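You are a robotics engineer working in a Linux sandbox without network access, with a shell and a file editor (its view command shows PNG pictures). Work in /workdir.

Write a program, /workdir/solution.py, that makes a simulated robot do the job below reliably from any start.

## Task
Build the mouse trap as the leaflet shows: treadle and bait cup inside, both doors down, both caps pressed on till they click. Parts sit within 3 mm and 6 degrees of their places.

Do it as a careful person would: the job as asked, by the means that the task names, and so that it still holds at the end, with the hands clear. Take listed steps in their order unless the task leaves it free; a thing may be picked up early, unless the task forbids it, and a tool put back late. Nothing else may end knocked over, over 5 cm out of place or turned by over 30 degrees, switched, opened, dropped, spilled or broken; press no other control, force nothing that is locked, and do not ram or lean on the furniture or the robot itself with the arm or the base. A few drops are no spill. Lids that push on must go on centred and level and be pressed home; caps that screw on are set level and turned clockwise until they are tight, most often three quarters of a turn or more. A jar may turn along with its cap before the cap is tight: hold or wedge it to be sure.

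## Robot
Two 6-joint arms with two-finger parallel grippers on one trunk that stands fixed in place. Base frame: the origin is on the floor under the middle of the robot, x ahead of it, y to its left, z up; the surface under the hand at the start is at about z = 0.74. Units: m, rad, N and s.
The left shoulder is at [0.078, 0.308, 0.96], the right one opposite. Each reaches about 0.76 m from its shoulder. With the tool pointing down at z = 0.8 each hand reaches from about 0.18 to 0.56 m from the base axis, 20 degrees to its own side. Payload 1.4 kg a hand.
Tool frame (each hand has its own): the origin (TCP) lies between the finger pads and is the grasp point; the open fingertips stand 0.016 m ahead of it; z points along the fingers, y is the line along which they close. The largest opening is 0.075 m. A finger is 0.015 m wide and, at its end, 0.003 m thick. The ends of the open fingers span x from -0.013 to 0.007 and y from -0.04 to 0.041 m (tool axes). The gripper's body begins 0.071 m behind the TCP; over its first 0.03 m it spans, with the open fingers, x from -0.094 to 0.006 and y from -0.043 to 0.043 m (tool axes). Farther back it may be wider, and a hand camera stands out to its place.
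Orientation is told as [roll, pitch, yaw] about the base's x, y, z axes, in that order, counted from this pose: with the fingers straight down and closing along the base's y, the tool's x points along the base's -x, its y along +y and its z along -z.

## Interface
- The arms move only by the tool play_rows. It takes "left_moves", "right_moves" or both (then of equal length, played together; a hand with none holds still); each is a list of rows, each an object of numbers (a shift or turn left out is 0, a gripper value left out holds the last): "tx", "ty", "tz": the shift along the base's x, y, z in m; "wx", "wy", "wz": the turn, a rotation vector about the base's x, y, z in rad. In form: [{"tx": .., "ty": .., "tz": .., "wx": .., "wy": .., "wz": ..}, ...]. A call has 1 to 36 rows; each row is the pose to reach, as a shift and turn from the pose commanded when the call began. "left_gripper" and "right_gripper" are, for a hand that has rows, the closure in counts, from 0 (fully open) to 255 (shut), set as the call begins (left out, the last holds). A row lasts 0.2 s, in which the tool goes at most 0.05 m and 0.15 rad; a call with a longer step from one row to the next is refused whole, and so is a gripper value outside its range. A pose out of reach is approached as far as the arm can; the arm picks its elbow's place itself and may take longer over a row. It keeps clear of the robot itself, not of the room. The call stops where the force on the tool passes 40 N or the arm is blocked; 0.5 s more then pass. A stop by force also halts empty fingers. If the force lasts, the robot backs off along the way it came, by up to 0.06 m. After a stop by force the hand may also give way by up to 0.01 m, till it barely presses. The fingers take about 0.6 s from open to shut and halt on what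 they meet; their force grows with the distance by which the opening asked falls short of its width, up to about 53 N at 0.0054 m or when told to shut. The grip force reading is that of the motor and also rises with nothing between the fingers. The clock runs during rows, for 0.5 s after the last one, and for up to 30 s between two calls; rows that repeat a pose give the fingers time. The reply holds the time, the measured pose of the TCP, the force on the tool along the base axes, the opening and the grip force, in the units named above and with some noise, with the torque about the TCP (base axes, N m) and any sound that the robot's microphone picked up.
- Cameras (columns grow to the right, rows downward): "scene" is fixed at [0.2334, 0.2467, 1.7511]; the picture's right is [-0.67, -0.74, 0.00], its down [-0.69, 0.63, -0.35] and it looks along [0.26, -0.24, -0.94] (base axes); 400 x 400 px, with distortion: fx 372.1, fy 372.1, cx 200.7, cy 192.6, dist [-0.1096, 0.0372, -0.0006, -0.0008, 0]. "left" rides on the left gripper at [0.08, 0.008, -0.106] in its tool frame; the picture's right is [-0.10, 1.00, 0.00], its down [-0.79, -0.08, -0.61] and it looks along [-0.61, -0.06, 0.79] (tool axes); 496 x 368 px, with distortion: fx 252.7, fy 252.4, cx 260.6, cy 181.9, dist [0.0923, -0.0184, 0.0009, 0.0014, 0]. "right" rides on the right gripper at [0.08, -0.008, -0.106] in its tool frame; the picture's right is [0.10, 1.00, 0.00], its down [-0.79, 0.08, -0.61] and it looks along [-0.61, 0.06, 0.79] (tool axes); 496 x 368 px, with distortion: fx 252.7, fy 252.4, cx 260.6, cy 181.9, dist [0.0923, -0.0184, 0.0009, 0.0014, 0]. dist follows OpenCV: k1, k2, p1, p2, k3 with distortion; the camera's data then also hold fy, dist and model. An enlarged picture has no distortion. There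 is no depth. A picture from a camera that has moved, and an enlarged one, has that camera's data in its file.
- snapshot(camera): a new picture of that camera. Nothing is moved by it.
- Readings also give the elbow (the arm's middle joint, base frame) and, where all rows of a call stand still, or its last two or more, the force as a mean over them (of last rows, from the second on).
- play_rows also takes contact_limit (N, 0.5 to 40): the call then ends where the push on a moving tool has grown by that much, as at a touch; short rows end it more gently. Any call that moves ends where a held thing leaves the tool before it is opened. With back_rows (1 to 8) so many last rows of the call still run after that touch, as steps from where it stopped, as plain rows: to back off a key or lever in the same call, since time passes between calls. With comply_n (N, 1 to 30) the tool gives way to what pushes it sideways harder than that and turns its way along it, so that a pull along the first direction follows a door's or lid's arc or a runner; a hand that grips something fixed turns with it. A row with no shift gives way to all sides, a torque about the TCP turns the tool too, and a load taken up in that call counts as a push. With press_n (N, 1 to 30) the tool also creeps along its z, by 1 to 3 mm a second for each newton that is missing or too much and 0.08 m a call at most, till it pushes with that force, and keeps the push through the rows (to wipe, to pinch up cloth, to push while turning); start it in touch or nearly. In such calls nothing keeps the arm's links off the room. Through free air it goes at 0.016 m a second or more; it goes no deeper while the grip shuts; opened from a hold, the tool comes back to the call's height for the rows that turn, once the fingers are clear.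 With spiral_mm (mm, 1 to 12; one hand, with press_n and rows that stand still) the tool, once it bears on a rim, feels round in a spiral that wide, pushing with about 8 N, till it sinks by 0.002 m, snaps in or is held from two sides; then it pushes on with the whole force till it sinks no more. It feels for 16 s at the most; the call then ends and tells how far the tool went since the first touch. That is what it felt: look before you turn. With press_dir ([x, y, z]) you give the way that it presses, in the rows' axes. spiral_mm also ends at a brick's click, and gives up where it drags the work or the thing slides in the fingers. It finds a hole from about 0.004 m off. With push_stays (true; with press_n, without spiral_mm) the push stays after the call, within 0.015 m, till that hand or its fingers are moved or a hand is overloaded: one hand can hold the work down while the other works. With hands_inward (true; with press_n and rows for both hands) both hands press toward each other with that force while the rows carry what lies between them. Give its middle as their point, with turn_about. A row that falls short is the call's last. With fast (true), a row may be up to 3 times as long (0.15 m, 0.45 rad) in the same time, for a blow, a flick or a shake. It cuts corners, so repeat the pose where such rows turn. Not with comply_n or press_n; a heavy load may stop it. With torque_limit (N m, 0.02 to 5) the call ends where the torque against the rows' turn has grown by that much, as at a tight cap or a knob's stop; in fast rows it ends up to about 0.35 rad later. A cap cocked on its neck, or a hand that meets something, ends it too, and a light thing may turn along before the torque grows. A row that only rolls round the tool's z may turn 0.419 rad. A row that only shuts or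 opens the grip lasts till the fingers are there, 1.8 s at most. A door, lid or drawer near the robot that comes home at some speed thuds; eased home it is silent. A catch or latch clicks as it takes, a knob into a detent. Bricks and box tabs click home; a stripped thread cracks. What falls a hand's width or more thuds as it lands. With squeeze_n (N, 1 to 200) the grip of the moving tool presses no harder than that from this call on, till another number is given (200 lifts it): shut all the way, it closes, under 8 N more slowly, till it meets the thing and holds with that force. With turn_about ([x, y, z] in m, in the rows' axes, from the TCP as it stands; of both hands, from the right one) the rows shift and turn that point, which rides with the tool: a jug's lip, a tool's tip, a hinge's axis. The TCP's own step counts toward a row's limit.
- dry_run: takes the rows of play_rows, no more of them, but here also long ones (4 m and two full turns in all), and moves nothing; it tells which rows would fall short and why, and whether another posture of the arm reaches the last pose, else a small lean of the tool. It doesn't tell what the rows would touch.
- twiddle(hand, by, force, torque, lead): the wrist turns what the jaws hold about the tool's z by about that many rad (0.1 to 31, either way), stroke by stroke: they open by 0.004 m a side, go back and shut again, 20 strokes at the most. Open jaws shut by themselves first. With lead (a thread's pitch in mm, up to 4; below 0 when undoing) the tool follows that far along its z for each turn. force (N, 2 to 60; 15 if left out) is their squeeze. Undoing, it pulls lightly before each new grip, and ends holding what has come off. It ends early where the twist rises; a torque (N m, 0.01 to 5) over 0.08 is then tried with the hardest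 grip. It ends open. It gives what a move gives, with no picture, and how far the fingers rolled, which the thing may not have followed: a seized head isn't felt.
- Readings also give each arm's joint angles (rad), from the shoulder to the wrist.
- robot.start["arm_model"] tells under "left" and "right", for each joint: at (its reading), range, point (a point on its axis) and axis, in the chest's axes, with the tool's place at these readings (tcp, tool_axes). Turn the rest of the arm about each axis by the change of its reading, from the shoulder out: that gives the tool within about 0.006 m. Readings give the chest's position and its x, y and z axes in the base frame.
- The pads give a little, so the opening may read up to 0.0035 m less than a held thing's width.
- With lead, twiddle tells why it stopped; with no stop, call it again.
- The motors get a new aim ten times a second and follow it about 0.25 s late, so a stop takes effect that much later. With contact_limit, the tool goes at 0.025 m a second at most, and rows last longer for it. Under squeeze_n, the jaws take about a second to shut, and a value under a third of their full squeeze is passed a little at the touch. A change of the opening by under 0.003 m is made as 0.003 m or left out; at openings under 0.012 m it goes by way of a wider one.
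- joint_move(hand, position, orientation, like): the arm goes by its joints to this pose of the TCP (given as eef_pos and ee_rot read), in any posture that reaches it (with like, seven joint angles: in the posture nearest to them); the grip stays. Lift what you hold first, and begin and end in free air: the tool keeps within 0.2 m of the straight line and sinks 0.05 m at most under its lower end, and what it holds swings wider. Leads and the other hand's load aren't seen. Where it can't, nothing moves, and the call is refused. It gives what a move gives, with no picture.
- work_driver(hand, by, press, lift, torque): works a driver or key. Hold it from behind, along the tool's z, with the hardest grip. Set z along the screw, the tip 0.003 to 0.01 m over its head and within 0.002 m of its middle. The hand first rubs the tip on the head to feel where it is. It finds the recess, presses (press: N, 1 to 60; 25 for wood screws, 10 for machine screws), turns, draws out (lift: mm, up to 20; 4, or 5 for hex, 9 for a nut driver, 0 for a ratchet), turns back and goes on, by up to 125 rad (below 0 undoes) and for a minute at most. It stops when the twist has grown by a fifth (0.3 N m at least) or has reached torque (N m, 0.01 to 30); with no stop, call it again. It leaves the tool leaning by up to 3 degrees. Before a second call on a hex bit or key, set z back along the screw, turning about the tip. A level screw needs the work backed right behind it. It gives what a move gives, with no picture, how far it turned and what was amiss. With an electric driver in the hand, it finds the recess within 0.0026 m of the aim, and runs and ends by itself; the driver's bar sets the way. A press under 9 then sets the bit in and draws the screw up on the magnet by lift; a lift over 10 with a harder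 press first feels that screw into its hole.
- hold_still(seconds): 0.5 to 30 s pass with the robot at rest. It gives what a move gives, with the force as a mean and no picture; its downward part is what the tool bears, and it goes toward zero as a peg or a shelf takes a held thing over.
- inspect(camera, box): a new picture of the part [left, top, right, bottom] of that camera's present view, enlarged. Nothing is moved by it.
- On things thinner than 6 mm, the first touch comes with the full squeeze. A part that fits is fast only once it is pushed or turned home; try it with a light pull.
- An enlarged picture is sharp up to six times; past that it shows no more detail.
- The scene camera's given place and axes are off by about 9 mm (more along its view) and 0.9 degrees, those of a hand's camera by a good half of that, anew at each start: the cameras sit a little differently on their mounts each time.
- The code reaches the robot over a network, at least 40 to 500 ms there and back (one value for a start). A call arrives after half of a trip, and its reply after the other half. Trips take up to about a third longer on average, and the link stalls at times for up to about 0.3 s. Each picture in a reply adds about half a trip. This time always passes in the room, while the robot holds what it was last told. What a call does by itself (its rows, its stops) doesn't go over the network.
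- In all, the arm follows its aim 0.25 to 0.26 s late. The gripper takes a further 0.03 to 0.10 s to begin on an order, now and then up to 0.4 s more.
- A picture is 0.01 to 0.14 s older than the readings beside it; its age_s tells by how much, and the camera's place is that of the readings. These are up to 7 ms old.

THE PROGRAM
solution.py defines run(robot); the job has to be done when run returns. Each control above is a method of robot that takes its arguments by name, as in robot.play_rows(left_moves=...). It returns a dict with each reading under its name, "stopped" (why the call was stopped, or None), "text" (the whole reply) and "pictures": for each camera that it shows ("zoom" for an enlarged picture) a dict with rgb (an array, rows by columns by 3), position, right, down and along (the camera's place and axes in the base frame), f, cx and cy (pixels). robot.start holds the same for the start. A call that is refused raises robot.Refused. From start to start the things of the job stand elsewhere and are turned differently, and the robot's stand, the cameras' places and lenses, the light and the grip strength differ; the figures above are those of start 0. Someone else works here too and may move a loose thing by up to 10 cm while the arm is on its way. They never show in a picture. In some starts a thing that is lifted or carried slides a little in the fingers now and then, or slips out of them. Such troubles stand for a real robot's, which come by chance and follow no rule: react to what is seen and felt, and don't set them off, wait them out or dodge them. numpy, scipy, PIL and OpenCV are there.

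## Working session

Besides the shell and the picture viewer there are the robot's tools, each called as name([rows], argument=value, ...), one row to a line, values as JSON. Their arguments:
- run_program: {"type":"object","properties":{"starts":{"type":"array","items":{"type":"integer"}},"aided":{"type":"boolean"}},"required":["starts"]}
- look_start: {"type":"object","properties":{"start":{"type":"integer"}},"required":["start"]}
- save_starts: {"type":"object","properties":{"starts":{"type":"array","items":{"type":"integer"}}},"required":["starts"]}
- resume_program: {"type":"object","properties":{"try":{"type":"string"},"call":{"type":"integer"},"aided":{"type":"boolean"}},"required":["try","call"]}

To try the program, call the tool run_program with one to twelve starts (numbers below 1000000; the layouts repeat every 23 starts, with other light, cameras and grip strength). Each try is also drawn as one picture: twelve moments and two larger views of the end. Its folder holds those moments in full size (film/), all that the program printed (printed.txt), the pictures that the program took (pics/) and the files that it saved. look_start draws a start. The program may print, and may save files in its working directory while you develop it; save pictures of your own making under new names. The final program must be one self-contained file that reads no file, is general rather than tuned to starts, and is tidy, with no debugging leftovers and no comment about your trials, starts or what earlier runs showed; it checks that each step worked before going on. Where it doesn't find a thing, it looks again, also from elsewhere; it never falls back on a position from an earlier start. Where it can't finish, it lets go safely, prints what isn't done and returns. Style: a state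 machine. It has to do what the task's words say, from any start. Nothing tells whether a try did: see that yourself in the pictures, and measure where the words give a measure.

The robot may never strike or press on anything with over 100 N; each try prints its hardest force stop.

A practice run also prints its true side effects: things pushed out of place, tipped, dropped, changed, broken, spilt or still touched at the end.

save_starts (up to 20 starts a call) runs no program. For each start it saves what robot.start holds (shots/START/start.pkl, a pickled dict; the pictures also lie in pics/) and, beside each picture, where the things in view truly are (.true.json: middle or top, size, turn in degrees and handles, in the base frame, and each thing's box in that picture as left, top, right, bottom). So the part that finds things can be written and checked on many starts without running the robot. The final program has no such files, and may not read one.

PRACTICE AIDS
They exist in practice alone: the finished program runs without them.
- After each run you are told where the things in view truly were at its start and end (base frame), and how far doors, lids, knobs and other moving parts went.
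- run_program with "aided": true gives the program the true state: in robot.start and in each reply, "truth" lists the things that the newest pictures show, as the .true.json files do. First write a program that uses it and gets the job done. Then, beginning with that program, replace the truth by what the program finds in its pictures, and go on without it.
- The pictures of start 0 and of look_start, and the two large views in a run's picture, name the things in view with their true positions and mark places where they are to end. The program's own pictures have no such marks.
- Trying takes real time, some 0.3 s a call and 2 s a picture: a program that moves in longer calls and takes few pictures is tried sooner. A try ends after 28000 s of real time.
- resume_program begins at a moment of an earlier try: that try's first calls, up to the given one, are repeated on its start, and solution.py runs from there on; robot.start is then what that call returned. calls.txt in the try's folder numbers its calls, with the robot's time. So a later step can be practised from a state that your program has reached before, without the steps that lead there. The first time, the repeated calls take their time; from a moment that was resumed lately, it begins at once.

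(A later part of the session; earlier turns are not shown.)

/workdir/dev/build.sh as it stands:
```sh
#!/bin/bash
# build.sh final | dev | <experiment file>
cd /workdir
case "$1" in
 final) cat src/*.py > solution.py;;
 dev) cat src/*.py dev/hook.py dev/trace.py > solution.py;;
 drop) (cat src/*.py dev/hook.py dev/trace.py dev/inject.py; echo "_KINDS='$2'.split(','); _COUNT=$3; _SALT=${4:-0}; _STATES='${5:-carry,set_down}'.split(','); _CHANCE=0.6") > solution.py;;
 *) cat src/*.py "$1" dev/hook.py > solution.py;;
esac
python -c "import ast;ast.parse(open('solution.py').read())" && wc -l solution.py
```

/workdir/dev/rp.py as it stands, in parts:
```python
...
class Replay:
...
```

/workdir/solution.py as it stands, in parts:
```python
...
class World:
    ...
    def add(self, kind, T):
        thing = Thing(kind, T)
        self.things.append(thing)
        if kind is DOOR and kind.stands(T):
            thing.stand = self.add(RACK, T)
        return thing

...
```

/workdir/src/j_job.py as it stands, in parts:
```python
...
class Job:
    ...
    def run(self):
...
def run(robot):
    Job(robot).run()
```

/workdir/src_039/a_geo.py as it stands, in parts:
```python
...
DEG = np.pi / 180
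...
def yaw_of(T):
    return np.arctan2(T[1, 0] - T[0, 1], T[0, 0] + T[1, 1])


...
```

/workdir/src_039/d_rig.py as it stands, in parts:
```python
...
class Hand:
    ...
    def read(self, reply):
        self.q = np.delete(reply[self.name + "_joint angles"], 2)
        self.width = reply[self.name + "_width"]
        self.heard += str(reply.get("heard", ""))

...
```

View /workdir/runs/040_start139/film.png

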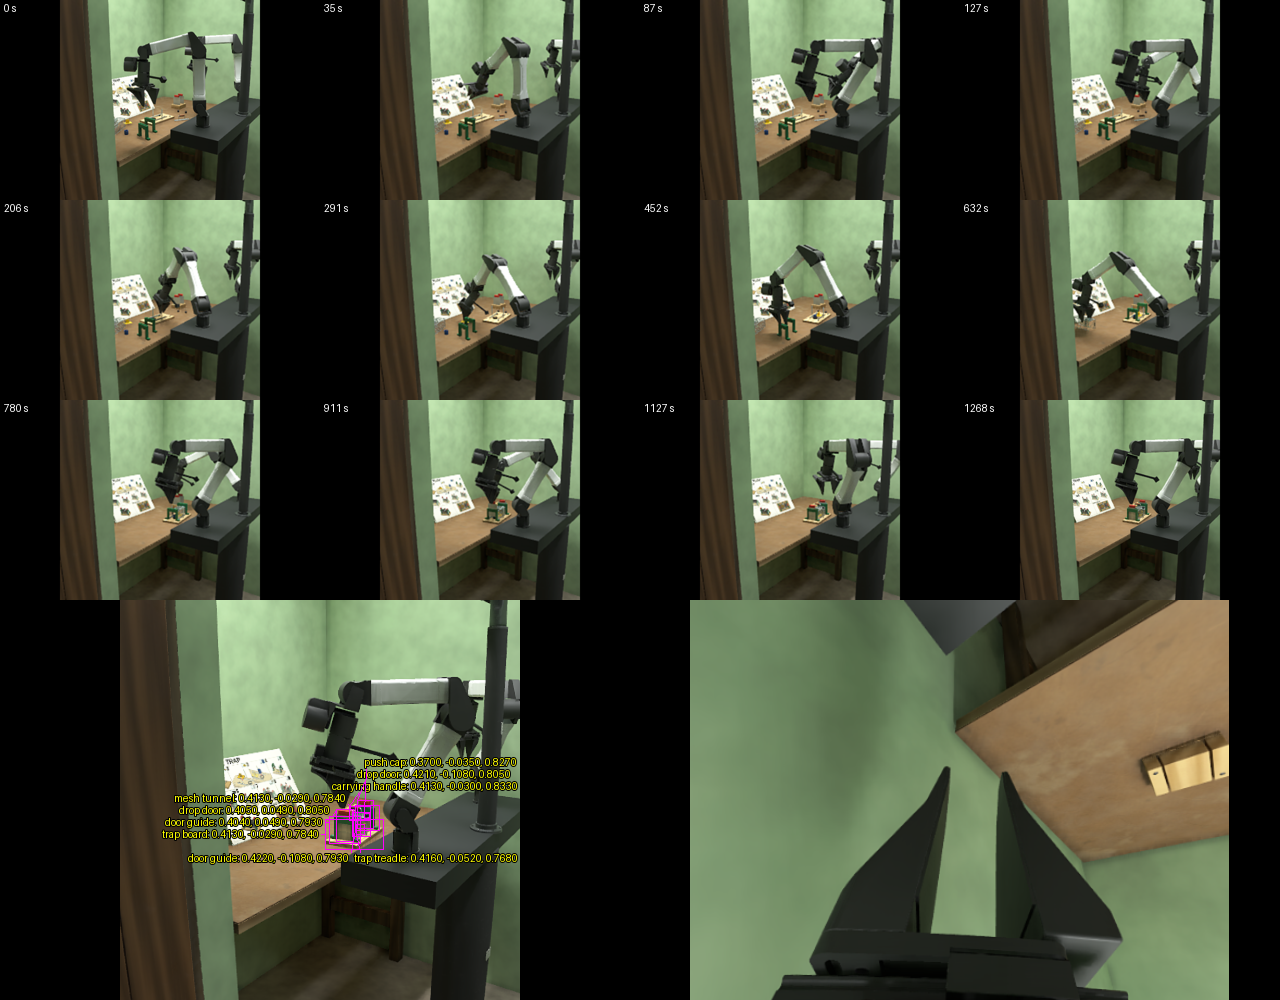

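```bash
cd /workdir; sed -n '505,575p' runs/040_start139/notes.txt | cut -c1-200; sed -n '20,28p' runs/040_start139/notes.txt | cut -c1-200
```

```text
[655 1058s]  board #192 q0.67 n1068 d(0.32 -0.47 -0.07 | 0.27 -0.22 -0.00) sd(0.0 0.1 0.1|0.1 0.0 0.0) 
[655 1058s]   off (0.21 0.17 2.25 | 0.02 -0.48 -0.05) side 0.27 up 2.25 F [0.1, 0.1, -0.5]
[655 1058s] PRESS cpu 145
[656 1061s]  press 3 (-0.81 0.59 0.50 | -0.02 -0.43 -0.06) F [-0.3, 0.1, 6.1] 
[657 1062s] EXTRA {'heard': 'snap'}
[657 1062s]  press 7 (-0.66 0.51 -0.75 | 0.03 -0.45 -0.06) F [0.7, -0.1, 7.0] snap
[658 1064s]  press 11 (-0.61 0.55 -0.69 | 0.05 -0.39 -0.07) F [0.2, 1.1, 10.9] snap
[659 1065s] RELEASE cpu 145
[660 1066s]  forget cap
[661 1069s]  grip 25.0 -> 24.7
[662 1071s] CHECK cpu 145
[664 1071s]  board #193 q0.64 n1448 d(1.87 0.68 0.26 | 0.32 -0.09 0.17) sd(0.0 0.1 0.1|0.0 0.0 0.0) 
[664 1071s]  built cap #194 q0.69 n65 d(0.82 0.17 -0.38 | 0.05 0.14 0.00) sd(0.7 0.1 0.7|0.6 0.8 0.5) ok
[665 1075s] PLAN cpu 146
[665 1075s]  forget cap
[665 1075s] PLAN cpu 148
[665 1075s] SURVEY cpu 148
[665 1075s] OVERVIEWS cpu 148
[676 1092s]  stock [] missing ['cap']
[676 1092s]  stock ['cap'] missing []
[676 1092s] PLAN cpu 149
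[676 1092s]  forget cap
[676 1092s] PLAN cpu 151
[676 1092s] SURVEY cpu 151
[676 1092s] OVERVIEWS cpu 151
[686 1107s]  stock [] missing ['cap']
[686 1107s]  stock [] missing ['cap']
[686 1107s]  stock [] missing ['cap']
[686 1107s]  stock [] missing ['cap']
[686 1107s]  stock [] missing ['cap']
[689 1116s]  stock ['cap'] missing []
[689 1116s] PLAN cpu 154
[689 1116s]  forget cap
[689 1116s] PLAN cpu 156
[689 1116s] SURVEY cpu 156
[689 1116s] OVERVIEWS cpu 156
[700 1134s]  stock [] missing ['cap']
[700 1134s]  stock ['cap'] missing []
[700 1134s] PLAN cpu 157
[700 1134s]  forget cap
[700 1134s] PLAN cpu 159
[700 1134s] SURVEY cpu 159
[700 1134s] OVERVIEWS cpu 159
[710 1149s]  stock [] missing ['cap']
[710 1149s]  stock [] missing ['cap']
[710 1149s]  stock [] missing ['cap']
[710 1149s]  stock [] missing ['cap']
[710 1149s]  stock [] missing ['cap']
[713 1158s]  stock [] missing ['cap']
[715 1161s]  stock [] missing ['cap']
[717 1166s]  stock [] missing ['cap']
[719 1169s]  stock [] missing ['cap']
[722 1177s]  stock ['cap'] missing []
[722 1177s] PLAN cpu 163
[722 1177s] MOVE cap right lean 24 w15 cost 0.2 0.5 [ 0.515  -0.1621] -> seat
[722 1177s] APPROACH cpu 170
[723 1186s]  grip 34.0 -> 34.6
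[726 1190s]  loose #195 q0.82 n80 d(0.11 -0.05 -1.77 | 0.04 -0.13 0.00) sd(0.7 0.1 1.0|0.5 0.5 0.5) 
[726 1190s] GRASP cpu 170
[727 1194s]  settle (-0.40 1.44 0.35 | 0.11 -0.20 0.20) looks 0
[728 1194s]  loose #196 q0.71 n75 d(1.21 0.34 -2.73 | -0.05 0.17 -0.00) sd(0.6 0.1 0.5|0.4 0.5 0.5) 
[729 1197s]  settle (1.22 -0.41 0.78 | -0.27 0.17 0.40) looks 1
[730 1197s]  loose #197 q0.73 n75 d(0.35 0.29 -2.95 | 0.05 0.19 0.01) sd(0.6 0.1 0.5|0.4 0.5 0.5) 
[737 1205s]  descend 0.0 (-0.56 -0.70 0.02 | -0.11 0.21 0.09) lags [0.8, -0.4, 0.4, 0.8, 0.4, 0.7, 0.3, 0.0] F [-0.7, 0.0, -0.1]
[738 1208s]  grip 0.0 -> 13.9
[738 1208s] LIFT cpu 170
[740 1210s]  held #198 q0.86 n37 d(0.23 0.17 1.36 | -0.19 0.06 0.02) sd(0.6 0.2 0.4|0.7 0.6 0.8) w13.9 
[740 1210s] CARRY cpu 171
[742 1214s]  board #199 q0.62 n416 d(-0.39 0.70 -0.53 | 0.16 -0.20 -0.29) sd(0.1 0.1 0.1|0.1 0.1 0.1) 
[743 1214s]  held #200 q0.85 n37 d(0.03 0.01 0.04 | -0.16 -0.03 0.01) sd(0.4 0.2 0.2|0.7 0.4 0.8) w13.9 
[744 1218s]  settle (-0.98 -0.63 0.45 | 0.49 0.03 0.22) looks 0
[34 64s]  fingers #10 q0.99 n120 d(0.07 -0.00 -0.07 | -0.08 0.03 -0.09) sd(0.1 0.1 0.2|0.1 0.2 0.2)
[35 67s]  grip 25.0 -> 25.0
[36 67s]  fingers #11 q0.97 n120 d(0.07 0.00 0.01 | -0.05 0.01 -0.06) sd(0.1 0.0 0.2|0.1 0.2 0.1)
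[38 74s]  board #12 q0.78 n782 d(-72.65 29.91 -24.80 | 3.10 2.77 -7.78) sd(0.1 0.1 0.3|0.2 0.1 0.1) 
[40 80s]  board #13 q0.72 n839 d(-3.68 -9.37 -4.76 | -0.56 0.03 -0.19) sd(0.1 0.2 0.2|0.1 0.1 0.1) 
[42 83s]  board #14 q0.73 n823 d(1.68 3.02 0.52 | -0.06 -0.05 0.34) sd(0.1 0.2 0.2|0.1 0.1 0.1) 
[44 87s]  board #15 q0.76 n769 d(4.06 2.86 -0.18 | 0.23 0.05 0.15) sd(0.1 0.3 0.2|0.1 0.1 0.1) 
[46 92s]  board #16 q0.73 n818 d(-2.71 -0.18 -3.62 | 0.48 0.24 -0.14) sd(0.3 0.1 0.2|0.1 0.1 0.1) 
[47 92s] OVERVIEWS cpu 10
```

```bash
cd /workdir; cat src/h_plan.py | sed -n '150,470p'
```

```text
                    break
        return min(found, key=lambda hold: hold.cost, default=None)

    def hold(self, hand, thing, grip, T, seat=None):
        """The best hold with this hand and grip on the thing at pose T or a like one, or None."""
        strains, best = self.strains(hand, thing.kind, T, grip, seat), None
        for k in np.argsort(strains)[:12]:
            if strains[k] + grip.cost >= (best.cost - 0.1 if best else np.inf):
                break
            hold = self.hold_at(hand, thing, grip, T @ thing.kind.turns[k], seat)
            if hold:
                hold.cost += strains[k] + 3 * self.hidden(hold) + 1.5 * self.failures(hold)
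                if seat:
                    hold.cost += 2 * hand.sees_little(self.world.board, shift(z=hold.rise) @ hold.T @ grip.G, thing, inv(grip.G))
                best = hold if not best or hold.cost < best.cost else best
        return best

    def holds(self, thing, T, seat=None, slack=2.2, more=()):
        """The holds on the thing at pose T, by its own grips or more, that are within slack of the best, best first."""
        tries = [(self.strains(hand, thing.kind, T, grip, seat).min() + grip.cost, hand, grip)
                 for hand in self.hands for grip in dict.fromkeys([*thing.kind.grips, *more])
                 if not seat or grip.after is grip]
        found, best = [], np.inf
        for least, hand, grip in sorted(tries, key=lambda one: one[0]):
            if least >= best + slack:
                break
            hold = self.hold(hand, thing, grip, T, seat)
            if hold:
                found, best = found + [hold], min(best, hold.cost)
        return sorted(found, key=lambda hold: hold.cost)

    def viewpoints(self, hand, points, count, other):
        """Postures in which the hand's camera sees the points above the fingers, near by and unlike each other."""
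        q = np.random.default_rng(0).uniform((-0.8, -0.6, 0.9, -0.3, 1.0, -1.6), (1.5, 1.2, 2.6, 1.4, 2.15, 1.6), (40000, 6))
        tools = forward(hand.name, q)
        cameras = tools @ hand.mount()
        C = (points - cameras[:, None, :3, 3]) @ cameras[:, :3, :3]
        uv = hand.lens.pixels(C)
        good = (hand.lens.shows(uv, 25).all(1) & (uv[..., 1].mean(1) < hand.lens.centre[1] - 25)
                & (tools[:, 2, 3] > SAFE_Z + 0.08) & (tools[:, 2, 2] < -0.6))
        q, distance, novelty = q[good], np.linalg.norm(C[good].mean(1), axis=1), np.full(good.sum(), 1.5)
        while count and np.isfinite(novelty).any():
            k = np.argmax(novelty - 3 * distance)
            novelty[k] = -np.inf
            if (not self.world.in_way(hand.name, q[k], BARE_HAND, margin=0.05)
                    and self.world.route(hand, hand.joints(), q[k], other) is not None):
                yield q[k]
                count, novelty = count - 1, np.minimum(novelty, np.linalg.norm((q - q[k]) * [1.5, 1, 1, 1, 1.5, 0.6], axis=1))

    def spots(self, yaws):
        """Poses on the floor under all of the table."""
        x, y, yaw = np.meshgrid(np.arange(0.2, 0.72, 0.025), np.arange(-0.6, 0.6, 0.025), yaws)
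        poses = turn(2, yaw.ravel())
        poses[:, :2, 3] = np.c_[x.ravel(), y.ravel()]
        return poses[np.minimum(*self.world.table.inside(poses[:, :3, 3])) > 0.04]

    def set_down(self, picks, onward=(), reserved=(), attitude=None, rest=None):
        """The best of the picks with a hold on a free spot from which one of the onward holds can follow.

        The thing is let go as it rests, or in the given attitude, from which it tips to rest: upright, if not given.
        """
        thing, best = picks[0].thing, (np.inf, None, None)
        kind, world, picks, onward = thing.kind, self.world, picks[:8], (onward or picks)[:8 if rest is None else 16]
        folds = kind.folds if attitude is None and kind is not DOOR else 1
        if rest is None:
            rest = DOOR_LYING if kind is DOOR else shift(z=kind.rest)
        spots = self.spots(np.arange(0, 360 / folds, 30) * DEG)
        room = world.room(kind.shape, spots @ rest, [one for one in world.things + list(reserved) if one is not thing])
        spots, room = spots[room > 0.025], room[room > 0.025]
        crowd = ((12 if attitude is None else 24) * np.maximum(0.11 - room, 0)
                 + 1.5 * np.linalg.norm(spots[:, :2, 3] - thing.T[:2, 3], axis=1))
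        puts, rests = spots @ (rest if attitude is None else attitude), spots @ rest
        there, on = (np.array([hold.cost + self.strains(hold.hand, kind, poses, hold.grip.after).min(1)
                               + hold.grip.after.cost for hold in holds]) for holds, poses in ((picks, puts), (onward, rests)))
        estimates = crowd + there.min(0) + on.min(0)
        for n in np.argsort(estimates)[:200]:
            if estimates[n] >= best[0] - 0.2:
                break
            pick, last = picks[np.argmin(there[:, n])], onward[np.argmin(on[:, n])]
            place = self.hold(pick.hand, thing, pick.grip.after, puts[n])
            again = place and not place.blockers and self.hold(last.hand, thing, last.grip.after, rests[n])
            if again:
                best = min(best, (crowd[n] + pick.cost + place.cost + again.cost + last.cost, pick, place),
                           key=lambda option: option[0])
        return best

    def pinchers(self, thing, rest):
        """Holds, whatever the reach, that could take a thing which lies in this attitude."""
        return [Hold(hand, thing, grip, rest, None, 0, 0, [], [], None) for grip in pinched(thing.kind, rest)
                for hand in self.hands if snug(thing.shape, grip, tuple(rest[2, :3].round(2))) < WIDEST]

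    def stand_up(self, picks, onward=(), reserved=()):
        """Like set_down, for a fallen thing. If one grip cannot get it upright, it is laid ready for one that can."""
        options = [(np.inf, None, None)]
        for (turning, attitude, rest), pick in sorted(zip(map(let_go, picks), picks), key=lambda one: one[0][0] + one[1].cost):
            if sum(bool(option[1]) for option in options) < 2:
                pinchers = [] if rest is None else self.pinchers(pick.thing, rest)
                for hold in pinchers:
                    hold.cost += let_go(hold)[0]
                cost, pick, place = self.set_down([pick], sorted(pinchers, key=lambda hold: hold.cost) or onward, reserved,
                                                  attitude, rest)
                options.append((cost + turning, pick, place))
        return min(options, key=lambda option: option[0])

    def pivot(self, pick, seat):
        """Like set_down, for a door that is swung in the fingers on its way to the seat."""
        hand, thing, world = pick.hand, pick.thing, self.world
        for degrees in 44, 30, 18:
            start, end, grip = pivoting(pick.grip, degrees)
            if onward := self.hold(hand, thing, grip, world.board.T @ seat.T, seat):
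                break
        else:
            return np.inf, None, None
        spots = self.spots(np.arange(0, 360, 15) * DEG)
        room = world.room(thing.shape, spots @ end, [one for one in world.things if one is not thing])
        costs = (hand.strain(spots @ start @ pick.grip.G) + hand.strain(spots @ end @ grip.G) + 12 * np.maximum(0.11 - room, 0)
                 + 1.5 * np.linalg.norm(spots[:, :2, 3] - thing.T[:2, 3], axis=1) + np.where(room > 0.025, 0, np.inf))
        for n in np.argsort(costs)[:150]:
            swung = np.isfinite(costs[n]) and self.hold_at(hand, thing, grip, spots[n] @ end, None)
            place = swung and not swung.blockers and self.hold_at(hand, thing, pick.grip, spots[n] @ start, None)
            if place and not place.blockers:
                place.swung, place.onward = swung, onward
                return pick.cost + costs[n] + onward.cost, pick, place
        return np.inf, None, None

    def door_detours(self, picks, seat):
        """Moves for a door that cannot go straight to the seat: it is swung in the fingers, or first laid down for that."""
        thing, onward = picks[0].thing, []
        swings = (self.pivot(pick, seat) for pick in picks if pivots(pick.grip))
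        options = list(islice((option for option in swings if option[1]), 2))
        if options:
            return options
        for again in self.pinchers(thing, DOOR_LYING):
            if place := pivots(again.grip) and self.pivot(again, seat)[2]:
                again.cost += place.onward.cost
                onward.append(again)
        picks = [pick for pick in picks if abs(pick.grip.G[1, 1]) > 0.9 and (DOOR_LYING @ pick.grip.G)[2, 2] ** 2 > 0.4]
        if not picks or not onward:
            return []
        cost, pick, place = self.set_down(picks, sorted(onward, key=lambda hold: hold.cost))
        return [(cost + DETOUR, pick, place)]

    def tracks(self, pick):
        """Yields the cells of a grid to which this hold can drag its thing, the nearest first, each with the way there."""
        world, hand, thing, tool = self.world, pick.hand, pick.thing, pick.T @ pick.grip.G
        tip = fingertip(tool)
        lever = TABLE_FRICTION * (tip[2] - TABLE_Z)
        steps = [step for step in sorted(product((-1, 0, 1), repeat=2), key=np.linalg.norm)[1:] if thing.fallen()
                 or (np.abs(apply(inv(pick.T), tip + lever * np.r_[unit(step), 0])[:2]) < thing.shape.high[:2]).all()]
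        bodies, ways, queue = [(gripper_shape(0), np.eye(4))], {(0, 0): []}, deque([(0, 0)])
        while queue:
            last = queue.popleft()
            for cell in ((last[0] + dx, last[1] + dy) for dx, dy in steps):
                if cell not in ways and np.abs(cell).max() <= DRAG_CELLS:
                    moved = shift(*np.multiply(cell, DRAG_STEP))
                    ways[cell], q, T = ways[last] + [moved], inverse(hand.name, moved @ tool), moved @ pick.T
                    margin = min(2 * len(ways[cell]) - 3, 5) * MM
                    if (hand.allows(q) and np.min(world.table.inside(apply(T, thing.shape.hull))) > 2 * margin
                            and all(apart(thing.shape, T, one.shape, one.T, margin) for one in world.things if one is not thing)
                            and not world.in_way(hand.name, q, bodies, [thing], -MM) and self.clear_of_other(hand, q)):
                        queue.append(cell)
                        yield cell, ways[cell]

    def drag(self, thing):
        """Like set_down, for a thing that no grip can take: it is drawn along the table to where one can.

        A standing thing that cannot be hooked only gets a short pull, which brings it a little nearer.
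        """
        kind, span = thing.kind, range(-DRAG_CELLS, DRAG_CELLS + 1)
        poses = np.array([shift(x * DRAG_STEP, y * DRAG_STEP) for x in span for y in span]) @ thing.T
        takers = [(hand, grip) for hand in self.hands for grip in (pinched(kind, thing.T) if thing.fallen() else kind.grips)
                  if grip.cost < 1]
        ease = np.array([self.strains(hand, kind, poses, grip).min(1) + grip.cost for hand, grip in takers])
        roomy = self.world.room(kind.shape, poses, [one for one in self.world.things if one is not thing]) > 0.015

        @lru_cache(maxsize=None)
        def takeable(n):
            holds = (self.hold(takers[k][0], thing, takers[k][1], poses[n]) for k in np.argsort(ease[:, n])[:6] if ease[k, n] < 1.5)
            return roomy[n] and any(hold and not hold.blockers and hold.cost < 2 for hold in holds)

        tries = sorted(((hand.strain(thing.T @ grip.G) + grip.cost, hand, grip) for grip in touches(kind, thing.T)
                        for hand in self.hands), key=lambda one: one[0])
        picks = (self.hold_at(hand, thing, grip, thing.T, None) for cost, hand, grip in tries if np.isfinite(cost))
        for pick in islice((pick for pick in picks if pick and not pick.blockers and self.failures(pick) < 3), 120):
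            for (x, y), track in self.tracks(pick):
                if len(track) > 1 and takeable(span.index(x) * len(span) + span.index(y)):
                    track = track if thing.fallen() or pick.grip.cost < UNHOOKED else track[:2]
                    if place := self.hold_at(pick.hand, thing, pick.grip, track[-1] @ thing.T, None):
                        place.track = track
                        return 3 * DETOUR, pick, place
        return np.inf, None, None

    def cleared(self, pick, place, depth=2):
        """The move itself, or the one that first takes a loose thing out of its way."""
        for hold in (pick, place):
            if hold.blockers:
                space = Thing(Kind("hand", gripper_shape(hold.opening)), hold.T @ hold.grip.G)
                return self.aside(hold.blockers[0], [space], depth)
        return pick, place

    def aside(self, thing, reserved, depth=2):
        """A move that takes a part to a free spot, clear of the reserved things, or None."""
        picks = self.picks(thing) if depth else []
        if not picks:
            return None
        if thing.fallen():
            seat = next(seat for seat in self.world.open_seats() if seat.kind is thing.kind)
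            _, pick, place = self.stand_up(picks, self.holds(thing, self.world.board.T @ seat.T, seat), reserved)
        else:
            _, pick, place = self.set_down(picks, (), reserved)
        return pick and self.cleared(pick, place, depth - 1)

    def picks(self, thing, slack=None):
        """The holds on a thing where it is. A door cannot be stood down to be taken anew, so all of its holds count."""
        slack = slack or (np.inf if thing.kind is DOOR or thing.fallen() else 2.2)
        return self.holds(thing, thing.T, None, slack, pinched(thing.kind, thing.T) if thing.fallen() else ())

    def options(self, thing, picks, seat):
        """Moves that bring a part to the seat, or nearer to it, each as cost, pick and place."""
        kind, T = thing.kind, self.world.board.T @ seat.T
        if not picks:
            return []
        if thing.fallen() and kind is not DOOR:
            places = self.holds(thing, T, seat)
            return [self.stand_up(picks, places)] if places else []
        taken = [pick.grip for pick in picks if thing.fallen() and pick.grip.G[2, 2] < -0.85]
        places = self.holds(thing, T, seat, np.inf if kind is DOOR else 2.2, taken)
        options = [(pick.cost + place.cost, pick, place) for pick in picks for place in places
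                   if pick.hand is place.hand and pick.grip.after is place.grip]
        if kind is DOOR:
            return options or self.door_detours(picks, seat)
        if places and all(option[0] > DETOUR + 0.5 for option in options):
            cost, pick, place = self.set_down(picks, places)
            options.append((cost + DETOUR, pick, place))
        return options

    def part_move(self):
        """The next move for the present step of the leaflet, or None.

        Of two like parts, one that has fallen or lies on the board goes first, and neither is left without a way.
        """
        kind, table = self.world.open_seats()[0].kind, {}
        seats = [seat for seat in self.world.open_seats() if seat.kind is kind]
        for thing in self.world.of(kind):
            picks = self.picks(thing)
            moves = {seat: [option for option in self.options(thing, picks, seat) if option[1]] for seat in seats}
            if not any(moves.values()) and kind.tops and not thing.stand and (drag := self.drag(thing))[1]:
                moves = {seat: [drag] for seat in seats}
            table.update({(thing, seat): moves[seat] for seat in seats})
        options = []
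        for (thing, seat), moves in table.items():
            later = [move[0] for (other, place), rest in table.items() if other is not thing and place is not seat for move in rest]
            later = 0.9 * min(later + [20]) - 100 * self.world.on_board(thing) - 3 * thing.fallen()
            options += [(cost + later, pick, place) for cost, pick, place in moves]
        moves = (self.cleared(pick, place) for _, pick, place in sorted(options, key=lambda option: option[0])[:4])
        return next(filter(None, moves), None)

    def reroute(self, pick, seat):
        """Where a thing can go from the fingers as it now sits in them: into the seat, if given, or onto the table."""
        hand, thing, held = pick.hand, pick.thing, copy(pick)
        held.grip = Grip(inv(hand.hold), pick.grip.width)
        T = seat and self.world.board.T @ seat.T
        if seat and thing.kind is DOOR and pivots(held.grip) and (place := self.pivot(held, seat)[2]):
            return place
        place = seat and self.hold(hand, thing, held.grip, T, seat)
        if place and not place.blockers and (thing.kind is not TUNNEL or abs(held.grip.G[2, 1]) < 0.06):
            return place
        if thing.kind is DOOR:
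            return self.hold(hand, thing, held.grip, pick.T) or self.set_down([held])[2]
        return self.stand_up([held], self.holds(thing, T, seat) if seat else [pick])[2]

    def board_costs(self, poses):
        """An estimate of how awkward the rest of the work is with the board at each of these poses."""
        total = np.zeros(len(poses))
        for kind in GUIDE, TUNNEL, DOOR, HANDLE:
            things = self.world.of(kind)
            if not things:
                continue
            if kind is DOOR:
                picks = min(filter(None, map(self.picks, things)), key=len, default=[])
                ways = [(pick.cost, pick.hand, pick.grip) for pick in picks
                        if pick.grip.cost < 1.15 and pick.hand.sees_foot(pick.grip)]
            else:
                starts = np.array([thing.T for thing in things])
                ways = [(min(self.strains(hand, kind, starts, grip).min(1).mean() + grip.cost, DETOUR + 1), hand, grip)
                        for hand in self.hands for grip in kind.grips if grip.after is grip and grip.cost < 1.15]
            for seat in self.world.open_seats():
                if seat.kind is kind:
                    total += np.min([np.full(len(poses), 12.0)] + [
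                        cost + 1.5 * (self.strains(hand, kind, poses @ seat.T, grip, seat).min(1) + grip.cost)
                        for cost, hand, grip in ways], axis=0)
        return total

    def board_move(self, worth):
        """A move that brings the board to a place that is better by more than worth, or makes room there."""
        world, board = self.world, self.world.board
        now = self.board_costs(board.T[None])[0] - worth
        if now < 0 or self.board_moves > 2:
            return None
        spots = self.spots(yaw_of(board.T) + np.arange(-90, 91, 15) * DEG) @ shift(z=BOARD.rest)
        spots = spots[np.hypot(spots[:, 0, 3], spots[:, 1, 3]) < 0.58]
        spots = spots[world.room(board.shape, spots, world.of(FRAME, RACK, LEAFLET)) > 0.02]
        costs = (self.board_costs(spots) + 3 * np.linalg.norm(spots[:, :2, 3] - board.T[:2, 3], axis=1)
                 + np.array([abs(yaw_of(inv(board.T) @ T)) for T in spots]))
        spots, costs, loose = spots[costs < now], costs[costs < now], world.of(*PARTS)
        room = np.array([world.room(board.shape, spots, [thing]) for thing in loose])
        costs += np.where(room < 0.014, DETOUR, 15 * np.maximum(0.035 - room, 0)).sum(0)
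        picks = self.holds(board, board.T, None, 1.2) if (costs < now).any() else []
        for n in np.argsort(costs)[:40 if picks else 0]:
            if costs[n] >= now:
                break
            usable = [(pick.cost + self.strains(pick.hand, BOARD, spots[n], pick.grip)[0], pick)
                      for pick in picks]
            for cost, pick in sorted(usable, key=lambda option: option[0])[:3]:
                place = self.hold(pick.hand, board, pick.grip, spots[n])
                if place:
                    crowding = [thing for thing, distance in zip(loose, room[:, n]) if distance < 0.014] or self.shut_in(spots[n])
                    move = self.aside(crowding[0], [Thing(TRAP, spots[n])]) if crowding else self.cleared(pick, place)
                    if move:
                        return move
        return None
```

```bash
cd /workdir/dev; cat rp.py | head -60; sed -n 470,501p ../src/h_plan.py; sed -n 95,150p ../src/h_plan.py
```

```text
"""replay: python dev/rp.py RUN  -> RUN/fits.pkl with the inputs of every traced fit"""
import os,sys,pickle,glob
os.environ["OMP_NUM_THREADS"]=os.environ["OPENBLAS_NUM_THREADS"]="1"
_run_dir=sorted(glob.glob('/workdir/runs/*'+sys.argv[1]))[-1]
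os.makedirs('/tmp/rp'+sys.argv[1],exist_ok=True);os.chdir('/tmp/rp'+sys.argv[1])
exec(compile(open(_run_dir+'/solution.py').read(),_run_dir+'/solution.py','exec'))
def _records():
    f=open(_run_dir+'/log.pks','rb')
    while True:
        try: name,k,r=pickle.load(f)
        except Exception: return
        if isinstance(r,dict):
            for p in r.get('pictures',{}).values(): p['rgb']=cv2.imdecode(np.frombuffer(p['rgb'],np.uint8),1)
        yield name,k,r
class _End(BaseException): pass
class Replay:
    class Refused(Exception): pass
    def __init__(s): s.it=_records();s.start=next(s.it)[2];s.truth=s.start.get('truth')
    def __getattr__(s,name):
        def call(**k):
            rec=next(s.it,None)
            if rec is None or rec[0]!=name or _G['n']>=_last: raise _End
            _G['n']+=1;r=rec[2]
            if isinstance(r,str): raise s.Refused(r)
            if r.get('truth'): s.truth=r['truth']
            if 'time' in r: _G['t']=r['time']
            return r
        return call
_last=int(sys.argv[2]) if len(sys.argv)>2 else 1e9
_out=[];_shot0=_shot;_job=[]
_init=Job.__init__
def _i(s,r): _job.append(s);_init(s,r)
Job.__init__=_i
def _shot(tag):
    r=_shot0(tag);m=_G.get('last');j=_job[0]
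    if m is not None and tag in('held','loose','built'):
        views,shape,screens,mean=m.dbg;h=j.pick.hand
        kind=[k.name for k in PARTS if k.shape is shape]
        def ref(s):
            for k in PARTS+(BOARD,RACK,LEAFLET):
                if k.shape is s: return k.name
            return ('built',[(seat.kind.name,T) for seat,T in j.world.built.items()]) if hasattr(s,'points') else ('gripper',h.width)
        v=views[0]
        _out.append(dict(k=_G['k'],n=_G['n'],tag=tag,kind=kind[0] if kind else '',png=cv2.imencode('.png',v.rgb)[1].tobytes(),f=v.f,centre=v.centre,T=m.T,mean=mean,camera=h.camera(),mount=h.mount(),screens=[(ref(s),T,g) for s,T,g in screens],q=m.quality,run=_run_dir,hold=h.hold,hq=h.load.quality if h.load else 0,state=_G.get("state")))
    return r
try: run(Replay())
except _End: print('ended at',_G['n'])
pickle.dump(_out,open(_run_dir+'/fits.pkl','wb'));print(len(_out))
        return None

    def shut_in(self, T):
        """The parts of the last steps that the hands can take now, but could not with the trap standing at pose T."""
        world, trap = self.world, Thing(TRAP, T)
        world.things.append(trap)
        things = [thing for thing in world.of(TUNNEL, HANDLE, CAP) if not self.picks(thing, ANY_ONE)]
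        world.things.remove(trap)
        return [thing for thing in things if self.picks(thing, ANY_ONE)]

    def early_move(self):
        """A move that takes a later part aside which lies on the board, or which the trap would keep the hands from."""
        world = self.world
        awkward = [*filter(world.on_board, world.of(GUIDE, CUP, TUNNEL, HANDLE, CAP)), *self.shut_in(world.board.T)]
        moves = (self.aside(thing, [Thing(TRAP, world.board.T)]) for thing in awkward if thing.kind is not world.open_seats()[0].kind)
        return next(filter(None, moves), None)

    def room_move(self):
        """A move that takes a loose part away from the neighbourhood of one that is shut in."""
        world, kind = self.world, self.world.open_seats()[0].kind
        moves = (self.aside(other, [Thing(TRAP, flat(*thing.T[:2, 3], TABLE_Z, yaw)) for yaw in (0, 1, 2)])
                 for thing in world.of(kind) for other in world.near(thing.T) if other.kind not in (kind, DOOR))
        return next(filter(None, moves), None)

    def tight_move(self):
        self.world.tight = True
        return self.part_move()

    def next_move(self):
        self.world.tight = False
        first = not self.world.built and not any(map(self.world.on_board, self.world.of(*PARTS))) and self.board_move(DETOUR)
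        return first or self.early_move() or self.part_move() or self.board_move(0.5) or self.room_move() or self.tight_move()

    def strains(self, hand, kind, poses, grip, seat=None):
        """The strain of holding a thing at each pose, in each of its like turns."""
        tools = poses[..., None, :, :] @ kind.turns @ grip.G
        return np.maximum(hand.strain(tools), hand.strain(shift(z=rise_at(kind, seat)) @ tools))

    def hidden(self, hold):
        """The share of the held thing that the hand's camera does not see, just above its place."""
        thing, T = hold.thing, shift(z=hold.seat.gate - 0.004 if hold.seat else 0.004) @ hold.T
        points = apply(T, thing.shape.points[::len(thing.shape.points) // 20 + 1])
        camera, lens = T @ hold.grip.G @ hold.hand.mount(), hold.hand.lens
        eye, hidden = camera[:3, 3], ~lens.shows(lens.pixels(apply(inv(camera), points)), 10)
        for other in self.world.things:
            if other is not thing and (other.kind, thing.kind) != (RACK, DOOR) and np.linalg.norm((other.T - T)[:2, 3]) < 0.2:
                hidden |= other.shape.hides(apply(inv(other.T), eye), apply(inv(other.T), points))
        return hidden.mean()

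    def failures(self, hold):
        """How often a hold like this one has been tried in vain."""
        gaps = [gap(one.T @ one.grip.G, hold.T @ hold.grip.G) for one in self.failed if one.hand is hold.hand]
        return sum(distance < 0.02 and angle < 0.15 for distance, angle in gaps)

    def hold_at(self, hand, thing, grip, T, seat):
        """The hold on the thing at just this pose; None if it is out of reach or something fixed is in the way."""
        world, kind, tool, rise = self.world, thing.kind, T @ grip.G, rise_at(thing.kind, seat)
        if seat and not hand.sees_foot(grip):
            return None
        least, clear = snug(thing.shape, grip, tuple(T[2, :3].round(2))), None
        if least > WIDEST and T[2, 2] > 0.9 and grip not in kind.grips:
            least, clear, rise = snug(thing.shape, grip, tuple(-grip.G[:3, 2])), shift(-0.005, 0, -0.04), rise + 0.03
        if least > WIDEST:
            return None
        if not seat and not kind.stands(T) and lowest(thing.shape, T) > TABLE_Z + 0.008:
            rise += 0.06 if kind in (DOOR, TUNNEL) else 0.02
        opening = np.clip(least + (19 if kind.stands(T) else 10) * MM, 13 * MM, OPEN) if grip.width else 0
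        gripper, movable = gripper_shape(opening), set(world.of(*PARTS)) - set(world.of(DOOR))
        bodies, back = [(gripper, np.eye(4))], [] if clear is None else way_up(hand, tool @ clear, rise, rise, 0)
        if back is None:
            return None
        height = max(rise + 0.01, SAFE_Z - min(lowest(gripper, tool), lowest(thing.shape, T)))
        found, margin = [], 0 if kind.stands(T) else -MM
        by_frame = not seat and world.by_frame(thing.shape, T)
        for rise, slant in [(rise, 0.7), (rise, 0), (rise, 1.3)] + [(rise / 2, 1.3)] * by_frame:
            way = way_up(hand, tool, rise, height, slant)
            if way is None or not self.clear_of_other(hand, np.array(way)):
                continue
            hit = {one for q in way + back[:-4] for one in world.in_way(hand.name, q, bodies, [thing], margin)}
            if grip.width:
                tools = forward(hand.name, np.array(way[:1] * (grip.after is not grip) + way[-4:]))
                hit.update(world.grazed(thing, T, tools @ inv(grip.after.G)))
            if hit <= movable:
                blockers = [one for one in world.things if one in hit]
                found.append(Hold(hand, thing, grip, T, seat, opening, rise, way, blockers, clear))
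                found[-1].local = inv(world.board.T) @ T
                if not hit:
                    break
```

```bash
cd /workdir/dev; cat > t51.py <<'EOF'
import sys
sys.argv=['rp','040_start139','665']
src=open('/workdir/dev/rp.py').read().split("try: run(Replay())")[0]
exec(src)
try: run(Replay())
except _End: pass
j=_job[0];w=j.world
np.set_printoptions(precision=3,suppress=True)
print('TABLE',yaw_of(w.table.T)/DEG,w.table.low,w.table.high)
for t in w.things+w.missed+w.ghosts: print('THING',t.kind.name,None if t.T is None else (t.T[:3,3],round(yaw_of(t.T)/DEG)))
EOF
timeout 400 python t51.py 2>&1 | grep "TABLE\|THING\|Error"
```

```text
TABLE 1.0 [ 0.299 -0.558] [0.935 0.646]
THING robot's frame (array([0., 0., 0.]), 0)
THING board (array([ 0.428, -0.023,  0.754]), 97)
THING door rack (array([ 0.58 , -0.244,  0.746]), -88)
THING door rack (array([ 0.579, -0.301,  0.746]), -89)
THING cap (array([ 0.816, -0.092,  0.74 ]), 0)
```

```bash
cd /workdir; sed -n '/^def leaflet_shape/,/^def /p' src/*.py | head -20; grep -n "leaflet_shape" src/*.py; grep -n "MOST_SEARCHES" src/*.py
```

```text
def leaflet_shape():
    """The sheet leans back towards +y on a stand; the origin is under the middle of the two."""
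    s = Shape(12.0)
    sheet = [(-210, -96.5, 2), (210, -96.5, 2), (210, 52, 263), (-210, 52, 263)]
    face = unit(np.array([0, -261, 148.5]))
    s.block([corner - depth * face for corner in sheet for depth in (0, 1)], weight=0)
    s.block([(x, y, z) for x in (-205, 205) for y, z in [(-90, 0), (55, 258), (96.5, 0)]], weight=0)
    for a, b in zip(sheet, sheet[1:] + sheet[:1]):
        s.edge(a, b, face, unit(np.cross(np.subtract(b, a), face)) - 0.9 * face)
    return s.done(depth=100)


def frame_shape():
src/b_shape.py:272:def leaflet_shape():
src/e_kinds.py:136:LEAFLET = Kind("leaflet", leaflet_shape(), 1, Look((-0.2, 0.22, 0.6), (0.06, 0.1, 0.25), 0, slice(1)), berth=15)
src/j_job.py:5:MOST_TROUBLES, MOST_PLANS, MOST_SEARCHES = 14, 60, 5
src/j_job.py:272:        return self.plan if self.searches < MOST_SEARCHES else self.give_up
```

```bash
cd /workdir; sed -i 's/MOST_TROUBLES, MOST_PLANS, MOST_SEARCHES = 14, 60, 5/MOST_TROUBLES, MOST_PLANS, MOST_SEARCHES = 14, 60, 8/' src/j_job.py; dev/build.sh final; rm -rf src_041; cp -r src src_041; python - <<'EOF'
import ast,re,collections
s=open('/workdir/solution.py').read();t=ast.parse(s)
words=collections.Counter(re.findall(r'[A-Za-z_]\w*',s))
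names=set()
for n in ast.walk(t):
    if isinstance(n,(ast.FunctionDef,ast.ClassDef)): names.add(n.name)
    elif isinstance(n,ast.Name) and isinstance(n.ctx,ast.Store): names.add(n.id)
    elif isinstance(n,ast.Attribute) and isinstance(n.ctx,ast.Store): names.add(n.attr)
    elif isinstance(n,ast.alias): names.add((n.asname or n.name).split('.')[0])
print('once:',[n for n in names if words[n]==1])
print('longest',max(map(len,s.splitlines())))
EOF
grep -n -i "open(\|pickle\|truth\|dbg\|debug\|trial\b\|start [0-9]\|TODO\|imwrite" solution.py; grep -n "print(" solution.py | cut -c1-140; sed -n 1,30p solution.py; python -c "import solution; print('imports')"
```

```text
3084 solution.py
once: []
longest 134
1621:    def reopen(self, seat):
2780:                self.world.reopen(seat)
2542:                print(f"{state.__name__}: {trouble}")
2756:        print(reason)
2896:            print(f"There is no place for the {pick.thing.kind.name}.")
3063:        print("Not seen in place at the last look: " + ", ".join(seat.kind.name for seat in amiss) if amiss
3080:        print("Not built in:", ", ".join(seat.kind.name for seat in self.world.open_seats()) or "nothing")
"""Builds the mouse trap of the leaflet with two arms.

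Every thing has a small solid model. The scene camera finds the things, the hand cameras measure them by
laying the models' edges on the pictures, and views of the board calibrate both arms as the work goes on.
A state machine plans each step, carries it out under the hand's camera and checks it before the next.
"""
from collections import deque
from contextlib import suppress
from copy import copy
from functools import lru_cache
from itertools import islice, product

import cv2
import numpy as np
from scipy.ndimage import gaussian_filter
from scipy.spatial import ConvexHull
from scipy.spatial.transform import Rotation

MM = 1e-3
DEG = np.pi / 180
TABLE_Z = 0.74


# ---------------------------------------------------------------- poses

def unit(v):
    return v / np.maximum(np.linalg.norm(v, axis=-1, keepdims=True), 1e-12)


def turn(axis, angle):
imports
```

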